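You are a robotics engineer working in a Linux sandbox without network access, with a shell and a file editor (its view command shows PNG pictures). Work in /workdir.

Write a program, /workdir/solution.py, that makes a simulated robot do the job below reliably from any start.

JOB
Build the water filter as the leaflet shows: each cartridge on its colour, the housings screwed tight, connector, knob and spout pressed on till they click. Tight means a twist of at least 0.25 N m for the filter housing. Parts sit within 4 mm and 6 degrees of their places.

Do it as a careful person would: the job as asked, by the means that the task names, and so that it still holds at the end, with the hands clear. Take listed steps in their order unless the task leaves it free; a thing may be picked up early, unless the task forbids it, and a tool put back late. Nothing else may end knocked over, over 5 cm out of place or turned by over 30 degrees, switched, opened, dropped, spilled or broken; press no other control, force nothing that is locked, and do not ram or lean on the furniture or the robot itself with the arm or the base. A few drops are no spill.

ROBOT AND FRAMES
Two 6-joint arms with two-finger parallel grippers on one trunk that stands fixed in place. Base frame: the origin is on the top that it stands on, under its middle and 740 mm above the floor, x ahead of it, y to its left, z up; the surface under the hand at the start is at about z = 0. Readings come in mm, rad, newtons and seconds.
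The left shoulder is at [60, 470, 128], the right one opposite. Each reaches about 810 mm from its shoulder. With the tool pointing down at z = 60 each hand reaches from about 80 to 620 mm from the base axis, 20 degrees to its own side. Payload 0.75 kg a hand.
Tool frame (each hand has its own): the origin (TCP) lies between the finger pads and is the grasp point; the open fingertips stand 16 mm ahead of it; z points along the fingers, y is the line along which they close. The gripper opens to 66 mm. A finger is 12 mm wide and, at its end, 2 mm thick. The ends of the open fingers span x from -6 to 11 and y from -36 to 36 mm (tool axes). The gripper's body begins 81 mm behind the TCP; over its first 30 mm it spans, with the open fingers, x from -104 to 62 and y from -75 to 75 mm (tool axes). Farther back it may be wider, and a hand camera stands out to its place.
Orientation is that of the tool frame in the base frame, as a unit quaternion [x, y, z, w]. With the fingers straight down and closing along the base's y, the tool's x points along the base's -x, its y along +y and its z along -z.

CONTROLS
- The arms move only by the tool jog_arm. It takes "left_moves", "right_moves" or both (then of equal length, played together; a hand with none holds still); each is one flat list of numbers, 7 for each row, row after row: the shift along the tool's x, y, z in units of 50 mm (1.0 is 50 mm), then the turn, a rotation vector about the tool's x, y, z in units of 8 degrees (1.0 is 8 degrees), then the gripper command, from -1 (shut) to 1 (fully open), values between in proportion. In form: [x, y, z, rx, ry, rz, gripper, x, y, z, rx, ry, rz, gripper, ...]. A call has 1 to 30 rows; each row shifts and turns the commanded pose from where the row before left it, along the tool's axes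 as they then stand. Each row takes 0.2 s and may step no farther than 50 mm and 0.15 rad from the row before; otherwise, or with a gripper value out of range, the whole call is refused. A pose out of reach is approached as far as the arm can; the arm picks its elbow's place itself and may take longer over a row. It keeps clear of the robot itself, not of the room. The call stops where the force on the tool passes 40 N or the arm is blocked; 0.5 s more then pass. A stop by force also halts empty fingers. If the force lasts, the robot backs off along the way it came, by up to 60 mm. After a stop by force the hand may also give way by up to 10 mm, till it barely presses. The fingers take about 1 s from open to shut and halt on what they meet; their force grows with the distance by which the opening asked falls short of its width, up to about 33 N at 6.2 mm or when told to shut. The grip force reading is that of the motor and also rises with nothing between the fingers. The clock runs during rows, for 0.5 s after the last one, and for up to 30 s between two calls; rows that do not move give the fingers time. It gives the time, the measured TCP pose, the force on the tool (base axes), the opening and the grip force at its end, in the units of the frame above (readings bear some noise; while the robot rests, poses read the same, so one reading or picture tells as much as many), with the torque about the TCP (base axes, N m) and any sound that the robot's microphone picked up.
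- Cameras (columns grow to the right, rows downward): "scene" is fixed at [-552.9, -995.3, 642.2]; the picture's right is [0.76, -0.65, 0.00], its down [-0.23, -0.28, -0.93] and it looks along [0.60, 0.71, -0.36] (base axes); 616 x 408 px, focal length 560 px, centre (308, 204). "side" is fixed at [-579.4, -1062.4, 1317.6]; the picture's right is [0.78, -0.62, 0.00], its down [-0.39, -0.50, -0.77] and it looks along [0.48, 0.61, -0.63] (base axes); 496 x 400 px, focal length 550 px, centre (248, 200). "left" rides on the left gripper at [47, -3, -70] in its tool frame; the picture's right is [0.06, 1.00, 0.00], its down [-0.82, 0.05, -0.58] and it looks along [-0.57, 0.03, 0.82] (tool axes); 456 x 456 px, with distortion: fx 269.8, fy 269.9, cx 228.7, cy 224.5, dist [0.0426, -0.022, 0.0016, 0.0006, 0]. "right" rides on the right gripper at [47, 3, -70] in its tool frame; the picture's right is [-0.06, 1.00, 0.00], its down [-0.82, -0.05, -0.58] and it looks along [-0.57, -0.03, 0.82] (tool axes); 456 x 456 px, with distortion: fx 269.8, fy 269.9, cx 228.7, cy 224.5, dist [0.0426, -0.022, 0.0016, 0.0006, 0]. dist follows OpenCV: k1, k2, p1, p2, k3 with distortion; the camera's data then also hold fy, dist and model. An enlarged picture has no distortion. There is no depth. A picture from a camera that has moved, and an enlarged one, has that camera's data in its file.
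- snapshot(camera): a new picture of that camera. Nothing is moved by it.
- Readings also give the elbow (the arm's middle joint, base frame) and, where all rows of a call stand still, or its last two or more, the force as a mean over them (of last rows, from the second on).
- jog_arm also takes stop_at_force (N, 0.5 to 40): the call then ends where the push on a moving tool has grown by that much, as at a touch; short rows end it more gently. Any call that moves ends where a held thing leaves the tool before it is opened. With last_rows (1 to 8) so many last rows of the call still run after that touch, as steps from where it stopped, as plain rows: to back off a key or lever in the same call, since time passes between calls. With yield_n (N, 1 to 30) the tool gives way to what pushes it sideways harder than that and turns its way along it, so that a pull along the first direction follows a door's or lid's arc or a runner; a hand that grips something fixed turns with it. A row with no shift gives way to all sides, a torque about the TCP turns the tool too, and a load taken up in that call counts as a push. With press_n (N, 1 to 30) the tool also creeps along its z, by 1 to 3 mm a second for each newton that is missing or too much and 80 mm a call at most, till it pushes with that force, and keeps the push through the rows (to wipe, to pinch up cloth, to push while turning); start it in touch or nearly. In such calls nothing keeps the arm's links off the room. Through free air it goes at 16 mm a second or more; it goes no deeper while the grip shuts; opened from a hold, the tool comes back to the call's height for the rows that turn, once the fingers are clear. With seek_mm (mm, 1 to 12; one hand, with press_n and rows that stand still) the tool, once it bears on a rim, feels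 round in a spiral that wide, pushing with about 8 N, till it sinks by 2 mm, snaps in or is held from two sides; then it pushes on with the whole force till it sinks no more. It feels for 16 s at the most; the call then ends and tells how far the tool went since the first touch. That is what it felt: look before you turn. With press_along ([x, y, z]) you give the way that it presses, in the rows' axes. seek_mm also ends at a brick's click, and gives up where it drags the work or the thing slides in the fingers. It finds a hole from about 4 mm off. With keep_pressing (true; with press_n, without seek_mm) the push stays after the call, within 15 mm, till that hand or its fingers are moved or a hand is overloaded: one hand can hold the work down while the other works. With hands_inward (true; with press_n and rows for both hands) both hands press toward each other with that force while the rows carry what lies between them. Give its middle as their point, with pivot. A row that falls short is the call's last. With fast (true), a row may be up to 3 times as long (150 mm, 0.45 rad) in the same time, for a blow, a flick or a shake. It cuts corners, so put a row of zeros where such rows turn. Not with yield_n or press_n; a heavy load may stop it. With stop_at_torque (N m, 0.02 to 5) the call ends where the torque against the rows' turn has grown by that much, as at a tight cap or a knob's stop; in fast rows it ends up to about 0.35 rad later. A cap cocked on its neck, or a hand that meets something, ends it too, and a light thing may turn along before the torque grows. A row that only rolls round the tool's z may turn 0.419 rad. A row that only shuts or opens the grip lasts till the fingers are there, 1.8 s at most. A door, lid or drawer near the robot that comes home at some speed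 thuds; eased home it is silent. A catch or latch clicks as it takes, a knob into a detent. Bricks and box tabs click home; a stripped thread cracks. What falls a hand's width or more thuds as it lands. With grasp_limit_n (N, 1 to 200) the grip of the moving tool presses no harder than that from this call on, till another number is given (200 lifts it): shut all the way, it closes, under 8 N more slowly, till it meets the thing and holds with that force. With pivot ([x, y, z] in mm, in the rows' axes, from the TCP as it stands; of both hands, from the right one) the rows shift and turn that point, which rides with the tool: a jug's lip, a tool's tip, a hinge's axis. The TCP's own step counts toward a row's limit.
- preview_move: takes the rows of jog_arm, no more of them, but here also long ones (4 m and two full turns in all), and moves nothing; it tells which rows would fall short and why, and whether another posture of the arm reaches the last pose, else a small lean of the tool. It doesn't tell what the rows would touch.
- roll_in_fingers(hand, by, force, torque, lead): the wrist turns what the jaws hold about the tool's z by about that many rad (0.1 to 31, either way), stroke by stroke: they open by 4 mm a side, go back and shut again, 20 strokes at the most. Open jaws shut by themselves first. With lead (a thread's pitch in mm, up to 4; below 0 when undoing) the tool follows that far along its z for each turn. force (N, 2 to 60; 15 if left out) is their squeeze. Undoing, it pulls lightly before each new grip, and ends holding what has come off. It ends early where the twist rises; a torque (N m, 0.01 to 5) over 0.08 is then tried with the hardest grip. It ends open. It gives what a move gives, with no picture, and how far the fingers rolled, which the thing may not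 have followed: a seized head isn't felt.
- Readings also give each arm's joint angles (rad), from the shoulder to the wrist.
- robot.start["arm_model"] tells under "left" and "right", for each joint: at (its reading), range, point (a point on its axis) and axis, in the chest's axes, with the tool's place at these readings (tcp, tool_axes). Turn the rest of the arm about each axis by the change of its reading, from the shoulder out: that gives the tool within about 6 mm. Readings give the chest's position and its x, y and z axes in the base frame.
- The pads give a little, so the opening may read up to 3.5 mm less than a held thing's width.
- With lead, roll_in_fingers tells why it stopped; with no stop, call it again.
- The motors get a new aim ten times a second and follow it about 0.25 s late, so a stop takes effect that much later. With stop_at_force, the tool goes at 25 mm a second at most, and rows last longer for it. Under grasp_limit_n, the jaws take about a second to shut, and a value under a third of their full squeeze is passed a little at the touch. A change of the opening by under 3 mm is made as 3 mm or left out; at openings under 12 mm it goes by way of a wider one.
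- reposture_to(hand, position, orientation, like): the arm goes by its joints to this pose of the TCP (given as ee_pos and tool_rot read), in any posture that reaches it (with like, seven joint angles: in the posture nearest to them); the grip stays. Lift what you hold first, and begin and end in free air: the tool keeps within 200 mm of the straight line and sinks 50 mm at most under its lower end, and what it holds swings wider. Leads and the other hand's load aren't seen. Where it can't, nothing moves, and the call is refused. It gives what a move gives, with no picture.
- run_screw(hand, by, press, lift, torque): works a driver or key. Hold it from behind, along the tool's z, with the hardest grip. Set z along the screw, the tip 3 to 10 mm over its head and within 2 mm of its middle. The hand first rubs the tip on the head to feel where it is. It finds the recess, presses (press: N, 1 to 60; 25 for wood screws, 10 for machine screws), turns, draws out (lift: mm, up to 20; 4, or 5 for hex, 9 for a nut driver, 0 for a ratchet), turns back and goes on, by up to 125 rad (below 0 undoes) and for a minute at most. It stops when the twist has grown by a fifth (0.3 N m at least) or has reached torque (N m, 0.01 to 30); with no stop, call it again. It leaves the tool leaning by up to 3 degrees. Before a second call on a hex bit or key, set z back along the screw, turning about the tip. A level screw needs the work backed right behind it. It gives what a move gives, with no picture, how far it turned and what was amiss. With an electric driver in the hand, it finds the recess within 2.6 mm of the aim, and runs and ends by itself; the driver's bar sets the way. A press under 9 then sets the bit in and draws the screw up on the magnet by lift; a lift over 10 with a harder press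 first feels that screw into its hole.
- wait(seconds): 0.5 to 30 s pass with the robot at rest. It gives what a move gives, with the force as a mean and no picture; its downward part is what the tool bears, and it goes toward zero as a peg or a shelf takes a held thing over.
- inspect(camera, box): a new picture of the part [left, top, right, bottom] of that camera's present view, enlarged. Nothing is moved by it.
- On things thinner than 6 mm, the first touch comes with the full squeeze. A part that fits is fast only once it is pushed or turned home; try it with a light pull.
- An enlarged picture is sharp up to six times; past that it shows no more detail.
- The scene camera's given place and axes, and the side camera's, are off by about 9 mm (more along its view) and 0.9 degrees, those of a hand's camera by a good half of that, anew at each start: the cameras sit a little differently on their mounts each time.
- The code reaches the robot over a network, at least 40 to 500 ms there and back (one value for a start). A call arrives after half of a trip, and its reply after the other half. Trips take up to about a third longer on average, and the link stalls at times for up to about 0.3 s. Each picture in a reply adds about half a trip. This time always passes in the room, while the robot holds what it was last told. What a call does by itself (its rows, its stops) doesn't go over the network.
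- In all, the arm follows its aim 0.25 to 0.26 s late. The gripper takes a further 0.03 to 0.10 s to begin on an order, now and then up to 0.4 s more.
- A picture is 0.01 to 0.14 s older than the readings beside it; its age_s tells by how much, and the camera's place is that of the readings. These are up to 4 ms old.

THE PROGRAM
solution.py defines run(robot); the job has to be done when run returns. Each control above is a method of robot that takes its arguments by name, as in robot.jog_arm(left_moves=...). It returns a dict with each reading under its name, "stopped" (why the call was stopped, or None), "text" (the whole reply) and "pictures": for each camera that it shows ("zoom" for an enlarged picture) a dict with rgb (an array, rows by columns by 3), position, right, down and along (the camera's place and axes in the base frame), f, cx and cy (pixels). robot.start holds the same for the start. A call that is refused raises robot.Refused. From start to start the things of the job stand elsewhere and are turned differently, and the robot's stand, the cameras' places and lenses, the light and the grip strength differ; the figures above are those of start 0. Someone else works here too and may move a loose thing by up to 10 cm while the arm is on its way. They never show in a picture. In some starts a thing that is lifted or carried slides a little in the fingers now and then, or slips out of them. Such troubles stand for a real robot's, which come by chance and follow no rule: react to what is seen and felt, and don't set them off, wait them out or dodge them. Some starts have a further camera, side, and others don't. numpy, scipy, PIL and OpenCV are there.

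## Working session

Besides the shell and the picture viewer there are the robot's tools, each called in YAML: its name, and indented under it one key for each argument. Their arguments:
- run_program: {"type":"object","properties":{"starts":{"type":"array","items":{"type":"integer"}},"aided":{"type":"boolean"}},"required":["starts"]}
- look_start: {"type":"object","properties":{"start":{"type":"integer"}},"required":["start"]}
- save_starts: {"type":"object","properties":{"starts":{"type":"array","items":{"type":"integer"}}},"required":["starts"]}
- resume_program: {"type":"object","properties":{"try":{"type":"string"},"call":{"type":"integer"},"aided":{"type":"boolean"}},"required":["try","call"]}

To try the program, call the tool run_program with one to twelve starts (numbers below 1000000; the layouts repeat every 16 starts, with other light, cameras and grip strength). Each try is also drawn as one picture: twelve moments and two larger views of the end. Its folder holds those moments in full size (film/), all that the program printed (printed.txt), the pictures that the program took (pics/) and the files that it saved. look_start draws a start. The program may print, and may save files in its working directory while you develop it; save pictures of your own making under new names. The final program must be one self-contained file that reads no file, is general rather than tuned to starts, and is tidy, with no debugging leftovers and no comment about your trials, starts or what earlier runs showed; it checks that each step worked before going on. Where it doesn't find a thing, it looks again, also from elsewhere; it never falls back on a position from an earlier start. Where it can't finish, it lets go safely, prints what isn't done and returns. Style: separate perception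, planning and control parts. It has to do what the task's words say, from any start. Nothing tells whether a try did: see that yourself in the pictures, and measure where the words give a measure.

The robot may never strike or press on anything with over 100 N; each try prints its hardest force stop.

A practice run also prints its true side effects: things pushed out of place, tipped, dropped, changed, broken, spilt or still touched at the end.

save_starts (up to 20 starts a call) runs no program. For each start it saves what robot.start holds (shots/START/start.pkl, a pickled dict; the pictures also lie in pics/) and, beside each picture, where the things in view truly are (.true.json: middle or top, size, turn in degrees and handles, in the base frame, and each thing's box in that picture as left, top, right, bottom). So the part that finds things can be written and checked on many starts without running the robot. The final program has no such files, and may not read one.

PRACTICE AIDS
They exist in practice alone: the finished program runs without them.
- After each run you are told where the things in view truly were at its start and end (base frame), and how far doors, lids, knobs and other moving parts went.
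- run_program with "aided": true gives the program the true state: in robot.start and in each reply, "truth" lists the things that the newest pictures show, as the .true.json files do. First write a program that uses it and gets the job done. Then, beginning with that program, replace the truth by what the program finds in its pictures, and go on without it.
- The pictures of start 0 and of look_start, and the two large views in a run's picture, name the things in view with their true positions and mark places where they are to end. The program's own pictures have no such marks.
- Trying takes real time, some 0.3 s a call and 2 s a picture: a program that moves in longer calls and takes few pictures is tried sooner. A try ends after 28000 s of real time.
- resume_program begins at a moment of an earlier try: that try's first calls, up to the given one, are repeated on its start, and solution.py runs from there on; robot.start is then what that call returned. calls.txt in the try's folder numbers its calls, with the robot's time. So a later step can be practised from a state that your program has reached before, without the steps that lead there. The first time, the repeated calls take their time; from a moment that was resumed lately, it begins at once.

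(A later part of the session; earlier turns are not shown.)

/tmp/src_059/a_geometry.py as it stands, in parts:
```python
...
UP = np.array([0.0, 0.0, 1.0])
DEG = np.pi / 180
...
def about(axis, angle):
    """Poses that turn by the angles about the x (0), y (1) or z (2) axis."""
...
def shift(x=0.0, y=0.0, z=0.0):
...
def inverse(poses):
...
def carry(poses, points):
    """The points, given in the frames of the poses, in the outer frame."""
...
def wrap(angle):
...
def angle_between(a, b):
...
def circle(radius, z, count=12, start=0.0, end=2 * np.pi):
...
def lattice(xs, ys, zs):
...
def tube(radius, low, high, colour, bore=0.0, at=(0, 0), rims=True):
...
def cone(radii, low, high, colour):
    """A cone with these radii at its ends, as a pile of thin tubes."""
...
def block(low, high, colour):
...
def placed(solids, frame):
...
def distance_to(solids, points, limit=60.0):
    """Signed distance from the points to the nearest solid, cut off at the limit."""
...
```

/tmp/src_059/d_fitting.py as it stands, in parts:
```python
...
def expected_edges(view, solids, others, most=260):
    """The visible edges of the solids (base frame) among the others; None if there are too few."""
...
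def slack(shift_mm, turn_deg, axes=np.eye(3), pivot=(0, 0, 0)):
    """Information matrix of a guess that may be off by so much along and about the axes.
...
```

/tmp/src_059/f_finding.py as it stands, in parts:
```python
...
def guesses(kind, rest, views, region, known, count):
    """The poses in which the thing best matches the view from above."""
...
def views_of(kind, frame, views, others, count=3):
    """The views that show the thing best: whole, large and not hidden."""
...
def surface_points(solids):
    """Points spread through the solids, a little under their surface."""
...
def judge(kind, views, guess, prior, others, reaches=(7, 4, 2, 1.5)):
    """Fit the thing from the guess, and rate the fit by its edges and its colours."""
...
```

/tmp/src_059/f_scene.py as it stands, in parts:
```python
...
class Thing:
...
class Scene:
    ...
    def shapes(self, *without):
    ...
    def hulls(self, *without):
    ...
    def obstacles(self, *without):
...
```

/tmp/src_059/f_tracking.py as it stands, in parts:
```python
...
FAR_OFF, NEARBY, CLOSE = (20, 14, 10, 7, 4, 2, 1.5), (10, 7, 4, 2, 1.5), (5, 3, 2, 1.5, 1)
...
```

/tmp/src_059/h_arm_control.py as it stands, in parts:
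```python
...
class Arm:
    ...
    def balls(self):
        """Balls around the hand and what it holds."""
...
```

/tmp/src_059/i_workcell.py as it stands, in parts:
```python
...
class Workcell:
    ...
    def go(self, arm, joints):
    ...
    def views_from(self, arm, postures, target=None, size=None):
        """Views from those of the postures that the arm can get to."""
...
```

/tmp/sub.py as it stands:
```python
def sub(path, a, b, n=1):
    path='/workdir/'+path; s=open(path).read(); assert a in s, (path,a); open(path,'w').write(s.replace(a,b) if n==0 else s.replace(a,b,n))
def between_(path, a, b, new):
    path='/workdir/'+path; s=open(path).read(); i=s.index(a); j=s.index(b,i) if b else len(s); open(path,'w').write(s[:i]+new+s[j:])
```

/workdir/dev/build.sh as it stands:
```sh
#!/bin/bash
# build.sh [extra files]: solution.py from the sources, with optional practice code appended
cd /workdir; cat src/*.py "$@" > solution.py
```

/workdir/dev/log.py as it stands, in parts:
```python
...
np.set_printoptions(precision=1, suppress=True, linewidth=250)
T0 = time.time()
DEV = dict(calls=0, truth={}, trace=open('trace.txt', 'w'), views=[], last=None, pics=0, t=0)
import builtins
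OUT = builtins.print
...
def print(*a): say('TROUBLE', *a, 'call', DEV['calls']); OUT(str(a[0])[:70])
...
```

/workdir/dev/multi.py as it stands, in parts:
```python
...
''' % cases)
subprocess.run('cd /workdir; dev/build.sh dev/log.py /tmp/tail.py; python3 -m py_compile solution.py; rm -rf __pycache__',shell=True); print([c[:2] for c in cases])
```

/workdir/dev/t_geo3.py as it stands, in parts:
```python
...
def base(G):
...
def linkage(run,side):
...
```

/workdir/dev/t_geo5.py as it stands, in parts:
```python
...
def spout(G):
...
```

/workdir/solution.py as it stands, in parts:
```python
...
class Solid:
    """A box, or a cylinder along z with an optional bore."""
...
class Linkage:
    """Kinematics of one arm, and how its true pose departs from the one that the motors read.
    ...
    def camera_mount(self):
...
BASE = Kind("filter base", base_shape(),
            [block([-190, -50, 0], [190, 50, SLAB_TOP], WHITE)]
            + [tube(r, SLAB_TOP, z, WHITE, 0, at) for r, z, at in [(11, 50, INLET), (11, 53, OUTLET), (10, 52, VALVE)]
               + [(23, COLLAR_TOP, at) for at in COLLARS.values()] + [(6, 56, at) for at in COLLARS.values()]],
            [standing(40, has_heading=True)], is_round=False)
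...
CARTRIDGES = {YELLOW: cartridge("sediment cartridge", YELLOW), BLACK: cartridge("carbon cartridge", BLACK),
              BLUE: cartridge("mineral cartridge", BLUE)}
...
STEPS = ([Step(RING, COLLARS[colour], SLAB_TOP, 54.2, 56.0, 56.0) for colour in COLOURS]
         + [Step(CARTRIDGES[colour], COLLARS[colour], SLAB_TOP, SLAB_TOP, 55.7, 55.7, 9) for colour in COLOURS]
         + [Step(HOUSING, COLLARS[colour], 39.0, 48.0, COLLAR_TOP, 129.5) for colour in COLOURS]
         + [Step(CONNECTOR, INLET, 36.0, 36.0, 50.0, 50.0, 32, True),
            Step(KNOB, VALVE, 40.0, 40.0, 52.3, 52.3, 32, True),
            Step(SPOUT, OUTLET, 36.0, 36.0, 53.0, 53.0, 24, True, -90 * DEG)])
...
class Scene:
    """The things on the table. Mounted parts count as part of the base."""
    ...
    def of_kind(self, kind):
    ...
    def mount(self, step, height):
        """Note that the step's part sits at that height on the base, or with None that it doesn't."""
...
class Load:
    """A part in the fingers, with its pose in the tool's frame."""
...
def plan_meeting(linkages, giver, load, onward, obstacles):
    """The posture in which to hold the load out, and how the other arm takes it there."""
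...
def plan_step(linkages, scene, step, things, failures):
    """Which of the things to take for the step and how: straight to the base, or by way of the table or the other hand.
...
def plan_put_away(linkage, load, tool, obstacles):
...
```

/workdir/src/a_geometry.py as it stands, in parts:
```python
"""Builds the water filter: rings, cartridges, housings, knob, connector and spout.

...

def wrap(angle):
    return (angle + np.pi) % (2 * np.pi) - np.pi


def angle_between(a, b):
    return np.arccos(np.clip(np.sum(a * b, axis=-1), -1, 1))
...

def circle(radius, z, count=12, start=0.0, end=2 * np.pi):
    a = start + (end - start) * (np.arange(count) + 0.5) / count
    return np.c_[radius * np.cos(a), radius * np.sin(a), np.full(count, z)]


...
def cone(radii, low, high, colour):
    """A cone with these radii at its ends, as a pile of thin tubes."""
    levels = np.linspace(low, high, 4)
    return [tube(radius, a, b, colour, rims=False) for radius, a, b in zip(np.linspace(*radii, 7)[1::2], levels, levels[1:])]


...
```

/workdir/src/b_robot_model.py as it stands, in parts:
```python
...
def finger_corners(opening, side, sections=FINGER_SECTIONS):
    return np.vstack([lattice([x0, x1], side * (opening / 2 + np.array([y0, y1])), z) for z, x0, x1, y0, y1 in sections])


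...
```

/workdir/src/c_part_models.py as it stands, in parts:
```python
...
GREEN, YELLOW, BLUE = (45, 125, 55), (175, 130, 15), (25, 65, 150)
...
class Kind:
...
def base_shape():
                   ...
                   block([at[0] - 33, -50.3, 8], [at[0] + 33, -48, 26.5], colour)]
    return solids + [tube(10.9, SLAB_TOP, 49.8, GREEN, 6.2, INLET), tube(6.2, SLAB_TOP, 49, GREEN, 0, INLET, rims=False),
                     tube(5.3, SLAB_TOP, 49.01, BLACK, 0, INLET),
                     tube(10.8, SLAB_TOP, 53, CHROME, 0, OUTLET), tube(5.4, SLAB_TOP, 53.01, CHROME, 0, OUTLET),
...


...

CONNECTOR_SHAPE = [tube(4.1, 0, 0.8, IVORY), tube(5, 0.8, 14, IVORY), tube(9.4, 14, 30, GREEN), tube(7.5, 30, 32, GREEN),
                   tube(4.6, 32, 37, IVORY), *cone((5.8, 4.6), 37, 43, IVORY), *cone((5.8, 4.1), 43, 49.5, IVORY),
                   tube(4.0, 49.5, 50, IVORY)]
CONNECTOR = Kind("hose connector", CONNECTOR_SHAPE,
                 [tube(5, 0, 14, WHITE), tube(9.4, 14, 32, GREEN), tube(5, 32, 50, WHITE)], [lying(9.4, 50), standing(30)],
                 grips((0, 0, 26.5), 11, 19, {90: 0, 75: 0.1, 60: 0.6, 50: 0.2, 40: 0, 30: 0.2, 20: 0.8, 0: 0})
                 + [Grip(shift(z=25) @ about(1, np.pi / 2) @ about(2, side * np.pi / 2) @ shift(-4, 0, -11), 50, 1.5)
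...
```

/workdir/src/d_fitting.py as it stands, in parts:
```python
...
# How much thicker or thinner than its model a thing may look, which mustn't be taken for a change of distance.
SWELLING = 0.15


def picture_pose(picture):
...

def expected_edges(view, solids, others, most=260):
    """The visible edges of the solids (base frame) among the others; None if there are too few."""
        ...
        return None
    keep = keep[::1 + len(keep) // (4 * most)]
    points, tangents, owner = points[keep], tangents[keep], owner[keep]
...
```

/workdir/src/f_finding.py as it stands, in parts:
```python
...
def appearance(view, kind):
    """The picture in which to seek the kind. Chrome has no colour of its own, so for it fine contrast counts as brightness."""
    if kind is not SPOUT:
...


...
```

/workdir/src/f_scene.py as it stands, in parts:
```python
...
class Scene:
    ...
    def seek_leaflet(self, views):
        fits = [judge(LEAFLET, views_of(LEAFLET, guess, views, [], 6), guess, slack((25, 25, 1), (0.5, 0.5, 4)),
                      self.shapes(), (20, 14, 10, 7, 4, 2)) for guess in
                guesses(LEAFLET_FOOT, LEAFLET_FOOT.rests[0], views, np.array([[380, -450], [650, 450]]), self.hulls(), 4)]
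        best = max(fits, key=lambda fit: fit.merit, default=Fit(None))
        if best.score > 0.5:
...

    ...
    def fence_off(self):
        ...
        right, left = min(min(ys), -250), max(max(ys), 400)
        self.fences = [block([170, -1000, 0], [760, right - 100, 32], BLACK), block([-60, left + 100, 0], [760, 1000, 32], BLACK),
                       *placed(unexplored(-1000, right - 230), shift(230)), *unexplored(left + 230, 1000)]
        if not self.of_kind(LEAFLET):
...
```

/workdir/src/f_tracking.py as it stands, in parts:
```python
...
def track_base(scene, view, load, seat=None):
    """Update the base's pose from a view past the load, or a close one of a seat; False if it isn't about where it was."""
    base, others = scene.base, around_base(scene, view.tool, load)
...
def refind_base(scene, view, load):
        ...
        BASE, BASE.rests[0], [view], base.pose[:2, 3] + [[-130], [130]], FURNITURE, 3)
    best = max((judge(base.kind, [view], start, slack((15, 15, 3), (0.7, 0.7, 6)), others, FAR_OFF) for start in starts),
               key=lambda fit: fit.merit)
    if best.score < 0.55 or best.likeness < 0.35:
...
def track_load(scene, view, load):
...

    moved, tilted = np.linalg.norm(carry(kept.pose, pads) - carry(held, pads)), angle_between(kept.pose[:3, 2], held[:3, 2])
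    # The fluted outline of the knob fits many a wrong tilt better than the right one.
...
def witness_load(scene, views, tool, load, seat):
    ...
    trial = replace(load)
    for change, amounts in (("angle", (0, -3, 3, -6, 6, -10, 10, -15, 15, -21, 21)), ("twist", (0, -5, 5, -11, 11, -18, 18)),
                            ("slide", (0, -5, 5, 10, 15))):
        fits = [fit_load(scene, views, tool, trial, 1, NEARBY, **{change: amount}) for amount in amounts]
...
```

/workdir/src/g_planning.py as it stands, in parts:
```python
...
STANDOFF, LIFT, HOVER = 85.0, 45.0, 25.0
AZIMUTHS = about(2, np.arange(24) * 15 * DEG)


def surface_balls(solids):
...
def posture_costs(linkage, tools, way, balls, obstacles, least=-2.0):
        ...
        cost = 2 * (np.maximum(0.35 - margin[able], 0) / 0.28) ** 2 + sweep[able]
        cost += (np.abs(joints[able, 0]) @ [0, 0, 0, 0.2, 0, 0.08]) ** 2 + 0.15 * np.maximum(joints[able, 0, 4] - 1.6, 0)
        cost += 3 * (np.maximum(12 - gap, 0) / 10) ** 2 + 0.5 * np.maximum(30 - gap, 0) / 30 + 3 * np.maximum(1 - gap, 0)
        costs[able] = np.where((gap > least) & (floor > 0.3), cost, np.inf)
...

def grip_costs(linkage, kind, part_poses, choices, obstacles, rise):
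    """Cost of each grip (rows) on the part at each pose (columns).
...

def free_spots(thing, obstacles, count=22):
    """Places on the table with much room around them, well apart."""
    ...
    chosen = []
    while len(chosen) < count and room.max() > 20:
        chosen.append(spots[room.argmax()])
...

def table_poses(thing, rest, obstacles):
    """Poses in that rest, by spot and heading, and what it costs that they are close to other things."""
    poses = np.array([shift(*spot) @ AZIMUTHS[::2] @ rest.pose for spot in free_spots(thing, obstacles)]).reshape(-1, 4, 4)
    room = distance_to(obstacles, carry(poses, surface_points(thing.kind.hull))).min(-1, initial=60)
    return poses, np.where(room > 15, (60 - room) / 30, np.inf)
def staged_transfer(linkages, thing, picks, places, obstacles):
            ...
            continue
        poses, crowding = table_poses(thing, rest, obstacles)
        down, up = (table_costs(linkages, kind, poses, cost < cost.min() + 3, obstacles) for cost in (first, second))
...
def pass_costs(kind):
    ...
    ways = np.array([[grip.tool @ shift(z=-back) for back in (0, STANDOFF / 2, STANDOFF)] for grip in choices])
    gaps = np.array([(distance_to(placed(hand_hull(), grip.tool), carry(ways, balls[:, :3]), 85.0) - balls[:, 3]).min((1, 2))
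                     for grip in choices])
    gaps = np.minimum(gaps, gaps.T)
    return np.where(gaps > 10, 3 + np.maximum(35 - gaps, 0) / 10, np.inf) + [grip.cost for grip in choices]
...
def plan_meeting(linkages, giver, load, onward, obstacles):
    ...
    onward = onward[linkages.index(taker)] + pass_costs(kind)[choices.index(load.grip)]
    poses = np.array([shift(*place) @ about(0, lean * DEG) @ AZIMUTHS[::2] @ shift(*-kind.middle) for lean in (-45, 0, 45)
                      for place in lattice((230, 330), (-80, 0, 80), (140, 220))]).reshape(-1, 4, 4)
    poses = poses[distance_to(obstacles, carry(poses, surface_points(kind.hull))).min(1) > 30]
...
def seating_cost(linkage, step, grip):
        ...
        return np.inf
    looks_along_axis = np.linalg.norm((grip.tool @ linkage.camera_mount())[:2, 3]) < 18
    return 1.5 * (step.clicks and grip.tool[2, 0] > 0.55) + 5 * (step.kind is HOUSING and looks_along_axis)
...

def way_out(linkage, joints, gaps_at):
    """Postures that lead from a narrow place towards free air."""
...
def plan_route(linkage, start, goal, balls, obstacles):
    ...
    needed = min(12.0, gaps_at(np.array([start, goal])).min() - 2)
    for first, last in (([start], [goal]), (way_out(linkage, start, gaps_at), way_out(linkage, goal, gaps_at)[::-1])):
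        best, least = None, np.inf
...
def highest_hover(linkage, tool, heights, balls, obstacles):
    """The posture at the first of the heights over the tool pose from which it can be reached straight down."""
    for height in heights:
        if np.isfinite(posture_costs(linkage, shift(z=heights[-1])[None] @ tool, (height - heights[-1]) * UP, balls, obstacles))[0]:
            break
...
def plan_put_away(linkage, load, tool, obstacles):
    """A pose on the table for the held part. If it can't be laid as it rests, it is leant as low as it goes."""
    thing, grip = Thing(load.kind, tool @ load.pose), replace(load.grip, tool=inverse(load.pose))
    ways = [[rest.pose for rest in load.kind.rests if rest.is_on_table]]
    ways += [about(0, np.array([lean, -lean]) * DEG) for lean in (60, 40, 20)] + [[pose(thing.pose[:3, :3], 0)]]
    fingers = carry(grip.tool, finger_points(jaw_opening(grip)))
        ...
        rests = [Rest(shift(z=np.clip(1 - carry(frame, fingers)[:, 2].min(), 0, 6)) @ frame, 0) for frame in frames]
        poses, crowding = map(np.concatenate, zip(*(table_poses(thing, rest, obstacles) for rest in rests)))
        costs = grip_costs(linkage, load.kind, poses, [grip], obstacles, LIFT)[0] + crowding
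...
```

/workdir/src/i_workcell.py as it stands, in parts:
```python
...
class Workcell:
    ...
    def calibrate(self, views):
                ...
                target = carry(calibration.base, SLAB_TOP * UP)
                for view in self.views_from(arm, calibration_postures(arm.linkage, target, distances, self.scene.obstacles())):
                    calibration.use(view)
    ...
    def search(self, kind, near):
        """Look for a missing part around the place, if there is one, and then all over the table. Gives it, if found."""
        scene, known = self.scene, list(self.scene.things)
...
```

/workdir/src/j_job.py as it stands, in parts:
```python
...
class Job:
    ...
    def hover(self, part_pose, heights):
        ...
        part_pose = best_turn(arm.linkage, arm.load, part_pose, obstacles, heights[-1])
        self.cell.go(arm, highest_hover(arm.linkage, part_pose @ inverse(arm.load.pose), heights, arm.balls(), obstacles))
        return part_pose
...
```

```bash
cd /workdir; python3 - <<'E'
import re
exec(open('/tmp/sub.py').read())
A,B,C,D,F,S,T,G,H,I,J=['src/'+n+'.py' for n in 'a_geometry b_robot_model c_part_models d_fitting f_finding f_scene f_tracking g_planning h_arm_control i_workcell j_job'.split()]
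sub(A,'rings, cartridges, housings, knob, connector and spout.','rings, cartridges, housings, connector, knob and spout.')
sub(A,'''def wrap(angle):
    return (angle + np.pi) % (2 * np.pi) - np.pi


''','')
sub('dev/log.py','T0 = time.time()\n','T0 = time.time()\ndef wrap(angle): return (angle + np.pi) % (2 * np.pi) - np.pi\n')
sub(A,'''def circle(radius, z, count=12, start=0.0, end=2 * np.pi):
    a = start + (end - start) * (np.arange(count) + 0.5) / count''','''def circle(radius, z, count=12):
    a = 2 * np.pi * (np.arange(count) + 0.5) / count''')
sub(A,'''    levels = np.linspace(low, high, 4)
    return [tube(radius, a, b, colour, rims=False) for radius, a, b in zip(np.linspace(*radii, 7)[1::2], levels, levels[1:])]''','''    levels, radii = np.linspace(low, high, 4), np.linspace(*radii, 7)[1::2]
    return [tube(radius, a, b, colour, rims=False) for radius, a, b in zip(radii, levels, levels[1:])]''')
sub(B,'''    return np.vstack([lattice([x0, x1], side * (opening / 2 + np.array([y0, y1])), z) for z, x0, x1, y0, y1 in sections])''','''    return np.vstack([lattice([x0, x1], side * (opening / 2 + np.array([y0, y1])), z)
                      for z, x0, x1, y0, y1 in sections])''')
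sub(C,'''    return solids + [tube(10.9, SLAB_TOP, 49.8, GREEN, 6.2, INLET), tube(6.2, SLAB_TOP, 49, GREEN, 0, INLET, rims=False),
                     tube(5.3, SLAB_TOP, 49.01, BLACK, 0, INLET),''','''    return solids + [tube(10.9, SLAB_TOP, 49.8, GREEN, 6.2, INLET),
                     tube(6.2, SLAB_TOP, 49, GREEN, 0, INLET, rims=False), tube(5.3, SLAB_TOP, 49.01, BLACK, 0, INLET),''')
between_(C,'CONNECTOR_SHAPE = ','                 grips((0, 0, 26.5)','''CONNECTOR_SHAPE = [tube(4.1, 0, 0.8, IVORY), tube(5, 0.8, 14, IVORY), tube(9.4, 14, 30, GREEN),
                   tube(7.5, 30, 32, GREEN), tube(4.6, 32, 37, IVORY), *cone((5.8, 4.6), 37, 43, IVORY),
                   *cone((5.8, 4.1), 43, 49.5, IVORY), tube(4.0, 49.5, 50, IVORY)]
CONNECTOR_HULL = [tube(5, 0, 14, WHITE), tube(9.4, 14, 32, GREEN), tube(5, 32, 50, WHITE)]
CONNECTOR = Kind("hose connector", CONNECTOR_SHAPE, CONNECTOR_HULL, [lying(9.4, 50), standing(30)],
''')
sub(D,'def expected_edges(view, solids, others, most=260):','def expected_edges(view, solids, others):')
sub(D,'len(keep) // (4 * most)','len(keep) // MOST_POINTS')
sub(D,'SWELLING = 0.15\n','SWELLING = 0.15\nMOST_POINTS = 1040\n')
sub(F,'"""The picture in which to seek the kind. Chrome has no colour of its own, so for it fine contrast counts as brightness."""','"""The picture in which to seek the kind. Chrome has no colour, so for it fine contrast counts as brightness."""')
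between_(S,'        fits = [judge(LEAFLET,','        best = max(fits, key=lambda fit: fit.merit, default','''        far_side = np.array([[380, -450], [650, 450]])
        fits = [judge(LEAFLET, views_of(LEAFLET, guess, views, [], 6), guess, slack((25, 25, 1), (0.5, 0.5, 4)),
                      self.shapes(), (20, 14, 10, 7, 4, 2))
                for guess in guesses(LEAFLET_FOOT, LEAFLET_FOOT.rests[0], views, far_side, self.hulls(), 4)]
''')
sub(S,'''right - 100, 32], BLACK), block([-60''','''right - 100, 32], BLACK),
                       block([-60''')
sub(T,'''"""Update the base's pose from a view past the load, or a close one of a seat; False if it isn't about where it was."""''','''"""Update the base's pose from a view past the load, or a close one of a seat; False if it isn't about there."""''')
sub(T,'''    best = max((judge(base.kind, [view], start, slack((15, 15, 3), (0.7, 0.7, 6)), others, FAR_OFF) for start in starts),
               key=lambda fit: fit.merit)''','''    prior = slack((15, 15, 3), (0.7, 0.7, 6))
    best = max((judge(base.kind, [view], start, prior, others, FAR_OFF) for start in starts), key=lambda fit: fit.merit)''')
sub(T,'''    moved, tilted = np.linalg.norm(carry(kept.pose, pads) - carry(held, pads)), angle_between(kept.pose[:3, 2], held[:3, 2])''','''    moved = np.linalg.norm(carry(kept.pose, pads) - carry(held, pads))
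    tilted = angle_between(kept.pose[:3, 2], held[:3, 2])''')
sub(T,'''-21, 21)), ("twist", (0, -5, 5, -11, 11, -18, 18)),
                            ("slide",''','''-21, 21)),
                            ("twist", (0, -5, 5, -11, 11, -18, 18)), ("slide",''')
sub(G,'''        cost += (np.abs(joints[able, 0]) @ [0, 0, 0, 0.2, 0, 0.08]) ** 2 + 0.15 * np.maximum(joints[able, 0, 4] - 1.6, 0)
        cost += 3 * (np.maximum(12 - gap, 0) / 10) ** 2 + 0.5 * np.maximum(30 - gap, 0) / 30 + 3 * np.maximum(1 - gap, 0)''','''        wrist = joints[able, 0, 3:]
        cost += (np.abs(wrist) @ [0.2, 0, 0.08]) ** 2 + 0.15 * np.maximum(wrist[:, 1] - 1.6, 0)
        cost += np.maximum(30 - gap, 0) / 60 + 0.03 * np.maximum(12 - gap, 0) ** 2 + 3 * np.maximum(1 - gap, 0)''')
sub(G,'def grip_costs(linkage, kind, part_poses,','def grip_costs(linkage, part_poses,')
s=open(G).read(); s,n=re.subn(r'grip_costs\(([\w\[\]]+), (?:load\.)?kind, ',r'grip_costs(\1, ',s); open(G,'w').write(s); print(n)
sub(G,'def free_spots(thing, obstacles, count=22):','def free_spots(obstacles):')
sub(G,'while len(chosen) < count and room.max() > 20:','while len(chosen) < 22 and room.max() > 20:')
sub(G,'def table_poses(thing, rest, obstacles):','def table_poses(kind, rest, obstacles):')
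sub(G,'free_spots(thing, obstacles)]','free_spots(obstacles)]')
sub(G,'carry(poses, surface_points(thing.kind.hull))).min(-1, initial=60)','carry(poses, surface_points(kind.hull))).min(-1, initial=60)')
sub(G,'poses, crowding = table_poses(thing, rest, obstacles)','poses, crowding = table_poses(kind, rest, obstacles)')
sub(G,'(table_poses(thing, rest, obstacles) for rest in rests)','(table_poses(load.kind, rest, obstacles) for rest in rests)')
sub(G,'''    thing, grip = Thing(load.kind, tool @ load.pose), replace(''','''    held, grip = tool @ load.pose, replace(''')
sub(G,'[[pose(thing.pose[:3, :3], 0)]]','[[pose(held[:3, :3], 0)]]')
sub(G,'''    gaps = np.array([(distance_to(placed(hand_hull(), grip.tool), carry(ways, balls[:, :3]), 85.0) - balls[:, 3]).min((1, 2))
                     for grip in choices])
''','''    gaps = np.array([distance_to(placed(hand_hull(), grip.tool), carry(ways, balls[:, :3]), 85.0) for grip in choices])
    gaps = (gaps - balls[:, 3]).min((2, 3))
''')
sub(G,'''@ shift(*-kind.middle) for lean in (-45, 0, 45)
                      for place in lattice((230, 330), (-80, 0, 80), (140, 220))]).reshape(-1, 4, 4)''','''@ shift(*-kind.middle)
                      for lean in (-45, 0, 45) for place in MEETING_PLACES]).reshape(-1, 4, 4)''')
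sub(G,'AZIMUTHS = about(2, np.arange(24) * 15 * DEG)\n','AZIMUTHS = about(2, np.arange(24) * 15 * DEG)\nMEETING_PLACES = lattice((230, 330), (-80, 0, 80), (140, 220))\n')
sub(G,'''    for height in heights:
        if np.isfinite(posture_costs(linkage, shift(z=heights[-1])[None] @ tool, (height - heights[-1]) * UP, balls, obstacles))[0]:''','''    lowest = shift(z=heights[-1]) @ tool
    for height in heights:
        if np.isfinite(posture_costs(linkage, lowest[None], (height - heights[-1]) * UP, balls, obstacles))[0]:''')
sub(G,'def way_out(linkage, joints, gaps_at):','def way_out(joints, gaps_at):')
sub(G,'way_out(linkage, start, gaps_at), way_out(linkage, goal, gaps_at)','way_out(start, gaps_at), way_out(goal, gaps_at)')
sub(I,'''                for view in self.views_from(arm, calibration_postures(arm.linkage, target, distances, self.scene.obstacles())):''','''                postures = calibration_postures(arm.linkage, target, distances, self.scene.obstacles())
                for view in self.views_from(arm, postures):''')
sub(I,'"""Look for a missing part around the place, if there is one, and then all over the table. Gives it, if found."""','"""Look for a missing part around the place, if any, and then all over the table. Gives it, if found."""')
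sub(J,'''        self.cell.go(arm, highest_hover(arm.linkage, part_pose @ inverse(arm.load.pose), heights, arm.balls(), obstacles))''','''        tool = part_pose @ inverse(arm.load.pose)
        self.cell.go(arm, highest_hover(arm.linkage, tool, heights, arm.balls(), obstacles))''')
E
awk 'length>120{print FILENAME":"FNR": "$0}' src/*.py; grep -n "grip_costs(\|table_poses(\|free_spots(" src/*.py; diff <(cat /tmp/src_059/*.py) <(cat src/*.py) | grep -c '^[<>]'; ls dev
```

```text
7
src/g_planning.py:65:def grip_costs(linkage, part_poses, choices, obstacles, rise):
src/g_planning.py:116:    return np.array([grip_costs(linkage, part_pose @ turns_of(kind), fitting_grips(kind), obstacles, rise)
src/g_planning.py:128:def free_spots(obstacles):
src/g_planning.py:144:        costs[arm, grip] = grip_costs(linkages[arm], part_poses, [fitting_grips(kind)[grip]], obstacles, LIFT)[0]
src/g_planning.py:148:def table_poses(kind, rest, obstacles):
src/g_planning.py:150:    poses = np.array([shift(*spot) @ AZIMUTHS[::2] @ rest.pose for spot in free_spots(obstacles)]).reshape(-1, 4, 4)
src/g_planning.py:163:        poses, crowding = table_poses(kind, rest, obstacles)
src/g_planning.py:205:    give = grip_costs(giver, poses, [replace(load.grip, tool=inverse(load.pose))], obstacles, 0)[0]
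src/g_planning.py:209:    totals = grip_costs(taker, poses, [choices[k] for k in likely], obstacles, 0) + give + onward[likely, None]
src/g_planning.py:213:        beside = grip_costs(taker, poses[[column]], [grip], arm_hull(giver, joints), 0)[0, 0]
src/g_planning.py:392:        costs = grip_costs(linkage, poses, [grip], obstacles, rise)[0]
src/g_planning.py:416:        poses, crowding = map(np.concatenate, zip(*(table_poses(load.kind, rest, obstacles) for rest in rests)))
src/g_planning.py:417:        costs = grip_costs(linkage, poses, [grip], obstacles, LIFT)[0] + crowding
156
a_tmp.py
build.sh
c1.py
cal.pkl
cal3.pkl
common.py
e1.py
e10.py
e11.py
e12.py
e13.py
e13b.py
e14.py
e15.py
e16.py
e17.py
e2.py
e3.py
e4.py
e5.py
e6.py
e7.py
e8.py
e9.py
log.py
mk.sh
multi.py
p_servo.py
replay.py
t1.py
t10.py
t11.py
t12.py
t13.py
t14.py
t15.py
t16.py
t17.py
t18.py
t19.py
t2.py
t20.py
t21.py
t22.py
t23.py
t24.py
t25.py
t26.py
t3.py
t4.py
t5.py
t6.py
t7.py
t8.py
t9.py
t_base0.py
t_cal3.py
t_cal4.py
t_cover.py
t_err.py
t_err2.py
t_geo0.py
t_geo1.py
t_geo2.py
t_geo3.py
t_geo4.py
t_geo5.py
t_hand.py
t_kin.py
t_kin2.py
t_lay.py
t_parts.py
t_stiff.py
x_cal.py
x_fit.py
x_lib.py
x_ring.py
```

```bash
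cd /workdir; dev/build.sh; cat > dev/undef.py <<'E'
import dis,builtins,types
g={}; src=open('/workdir/solution.py').read(); code=compile(src,'s','exec')
import sys; m=types.ModuleType('sol'); sys.modules['sol']=m; exec(code,m.__dict__); g=m.__dict__
def walk(c):
    for i in dis.get_instructions(c):
        if i.opname=='LOAD_GLOBAL' and i.argval not in g and not hasattr(builtins,i.argval): print('undefined',c.co_name,i.argval)
    for k in c.co_consts:
        if isinstance(k,types.CodeType): walk(k)
walk(code); print('checked')
E
python3 dev/undef.py; cat > /tmp/cmp.py <<'E'
import sys,types,glob,pickle,numpy as np
def load(name,files):
    m=types.ModuleType(name); sys.modules[name]=m; exec(compile(''.join(open(f).read() for f in sorted(files)),name,'exec'),m.__dict__); return m
for name,files in (('old',glob.glob('/tmp/src_059/*.py')),('new',glob.glob('/workdir/src/*.py'))):
    m=load(name,files); K={k.name:k for k in [m.BASE,m.RING,m.BOARD,m.HOLDER,m.HOUSING,m.CONNECTOR,m.KNOB,m.SPOUT,m.LEAFLET,*m.CARTRIDGES.values()]}; out=[]
    for run,i in (('059_start104',8),('059_start104',11),('059_start96',9),('059_start96',11),('059_start99',7)):
        st=pickle.load(open(f'/workdir/runs/{run}/ck{i:02d}.pkl','rb')); L=[]
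        for side,d in zip(m.SHOULDERS,st['arms']): l=m.Linkage(side,d['mount']); l.errors=d['errors']; L.append(l)
        S=m.Scene()
        for n,p in st['scene']['things']:
            if n==m.BASE.name: S.base.pose=p; S.things.append(S.base)
            else: S.things.append(m.Thing(K[n],p))
        for n,p in st['scene']['mounted']: S.mount(m.STEPS[n],p[2,3])
        S.fences=[m.Solid(f,h,m.BLACK) for f,h in st['scene']['fences']]
        step=m.STEPS[i]; t=m.plan_step(L,S,step,S.of_kind(step.kind),[]); load_=m.Load(step.kind,t.grip,m.inverse(t.grip.tool)); S.things.remove(t.thing)
        pa=m.plan_put_away(t.linkage,load_,t.thing.pose@t.grip.tool,S.obstacles())
        mt=m.plan_meeting(L,t.linkage,load_,t.passes[0],S.obstacles())[1].cost if t.passes else None
        print(name,run,i,round(t.cost,3),t.table_pose is not None,len(t.passes),pa[:3,3].round(1),mt)
E
python3 /tmp/cmp.py
```

```text
checkedTraceback (most recent call last):
  File "/tmp/cmp.py", line 13, in <module>
    for n,p in st['scene']['mounted']: S.mount(m.STEPS[n],p[2,3])
                                                          ~^^^^^
IndexError: invalid index to scalar variable.
```

```bash
cd /workdir; sed -i 's/S.mount(m.STEPS\[n\],p\[2,3\])/S.mount(m.STEPS[n],p)/' /tmp/cmp.py; python3 /tmp/cmp.py
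```

```text
old 059_start104 8 3.651 False 0 [ 275. -425.    0.] None
old 059_start104 11 0.369 False 0 [ 215.  -335.     4.3] None
old 059_start96 9 20.714 True 0 [322.5  76.7   9.4] None
old 059_start96 11 7.402 False 1 [395.   -5.    4.3] 7.13726649441379
old 059_start99 7 4.768 True 0 [ 110.  -236.    28.5] None
new 059_start104 8 3.651 False 0 [ 275. -425.    0.] None
new 059_start104 11 0.369 False 0 [ 215.  -335.     4.3] None
new 059_start96 9 20.714 True 0 [322.5  76.7   9.4] None
new 059_start96 11 7.402 False 1 [395.   -5.    4.3] 7.13726649441379
new 059_start99 7 4.768 True 0 [ 110.  -236.    28.5] None
```

```bash
cd /workdir; python3 - <<'E'
exec(open('/tmp/sub.py').read())
sub('src/g_planning.py','np.linalg.norm((grip.tool @ linkage.camera_mount())[:2, 3]) < 18','np.linalg.norm((grip.tool @ linkage.mount)[:2, 3]) < 20')
E
python3 /tmp/cmp.py | grep new; dev/build.sh; python3 dev/undef.py; wc solution.py
```

```text
new 059_start104 8 4.044 False 0 [410.   46.   28.5] None
new 059_start104 11 0.369 False 0 [ 215.  -335.     4.3] None
new 059_start96 9 20.714 True 0 [322.5  76.7   9.4] None
new 059_start96 11 7.402 False 1 [395.   -5.    4.3] 7.13726649441379
new 059_start99 7 4.768 True 0 [ 110.  -236.    28.5] None
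checked
  2639  15095 125964 solution.py
```

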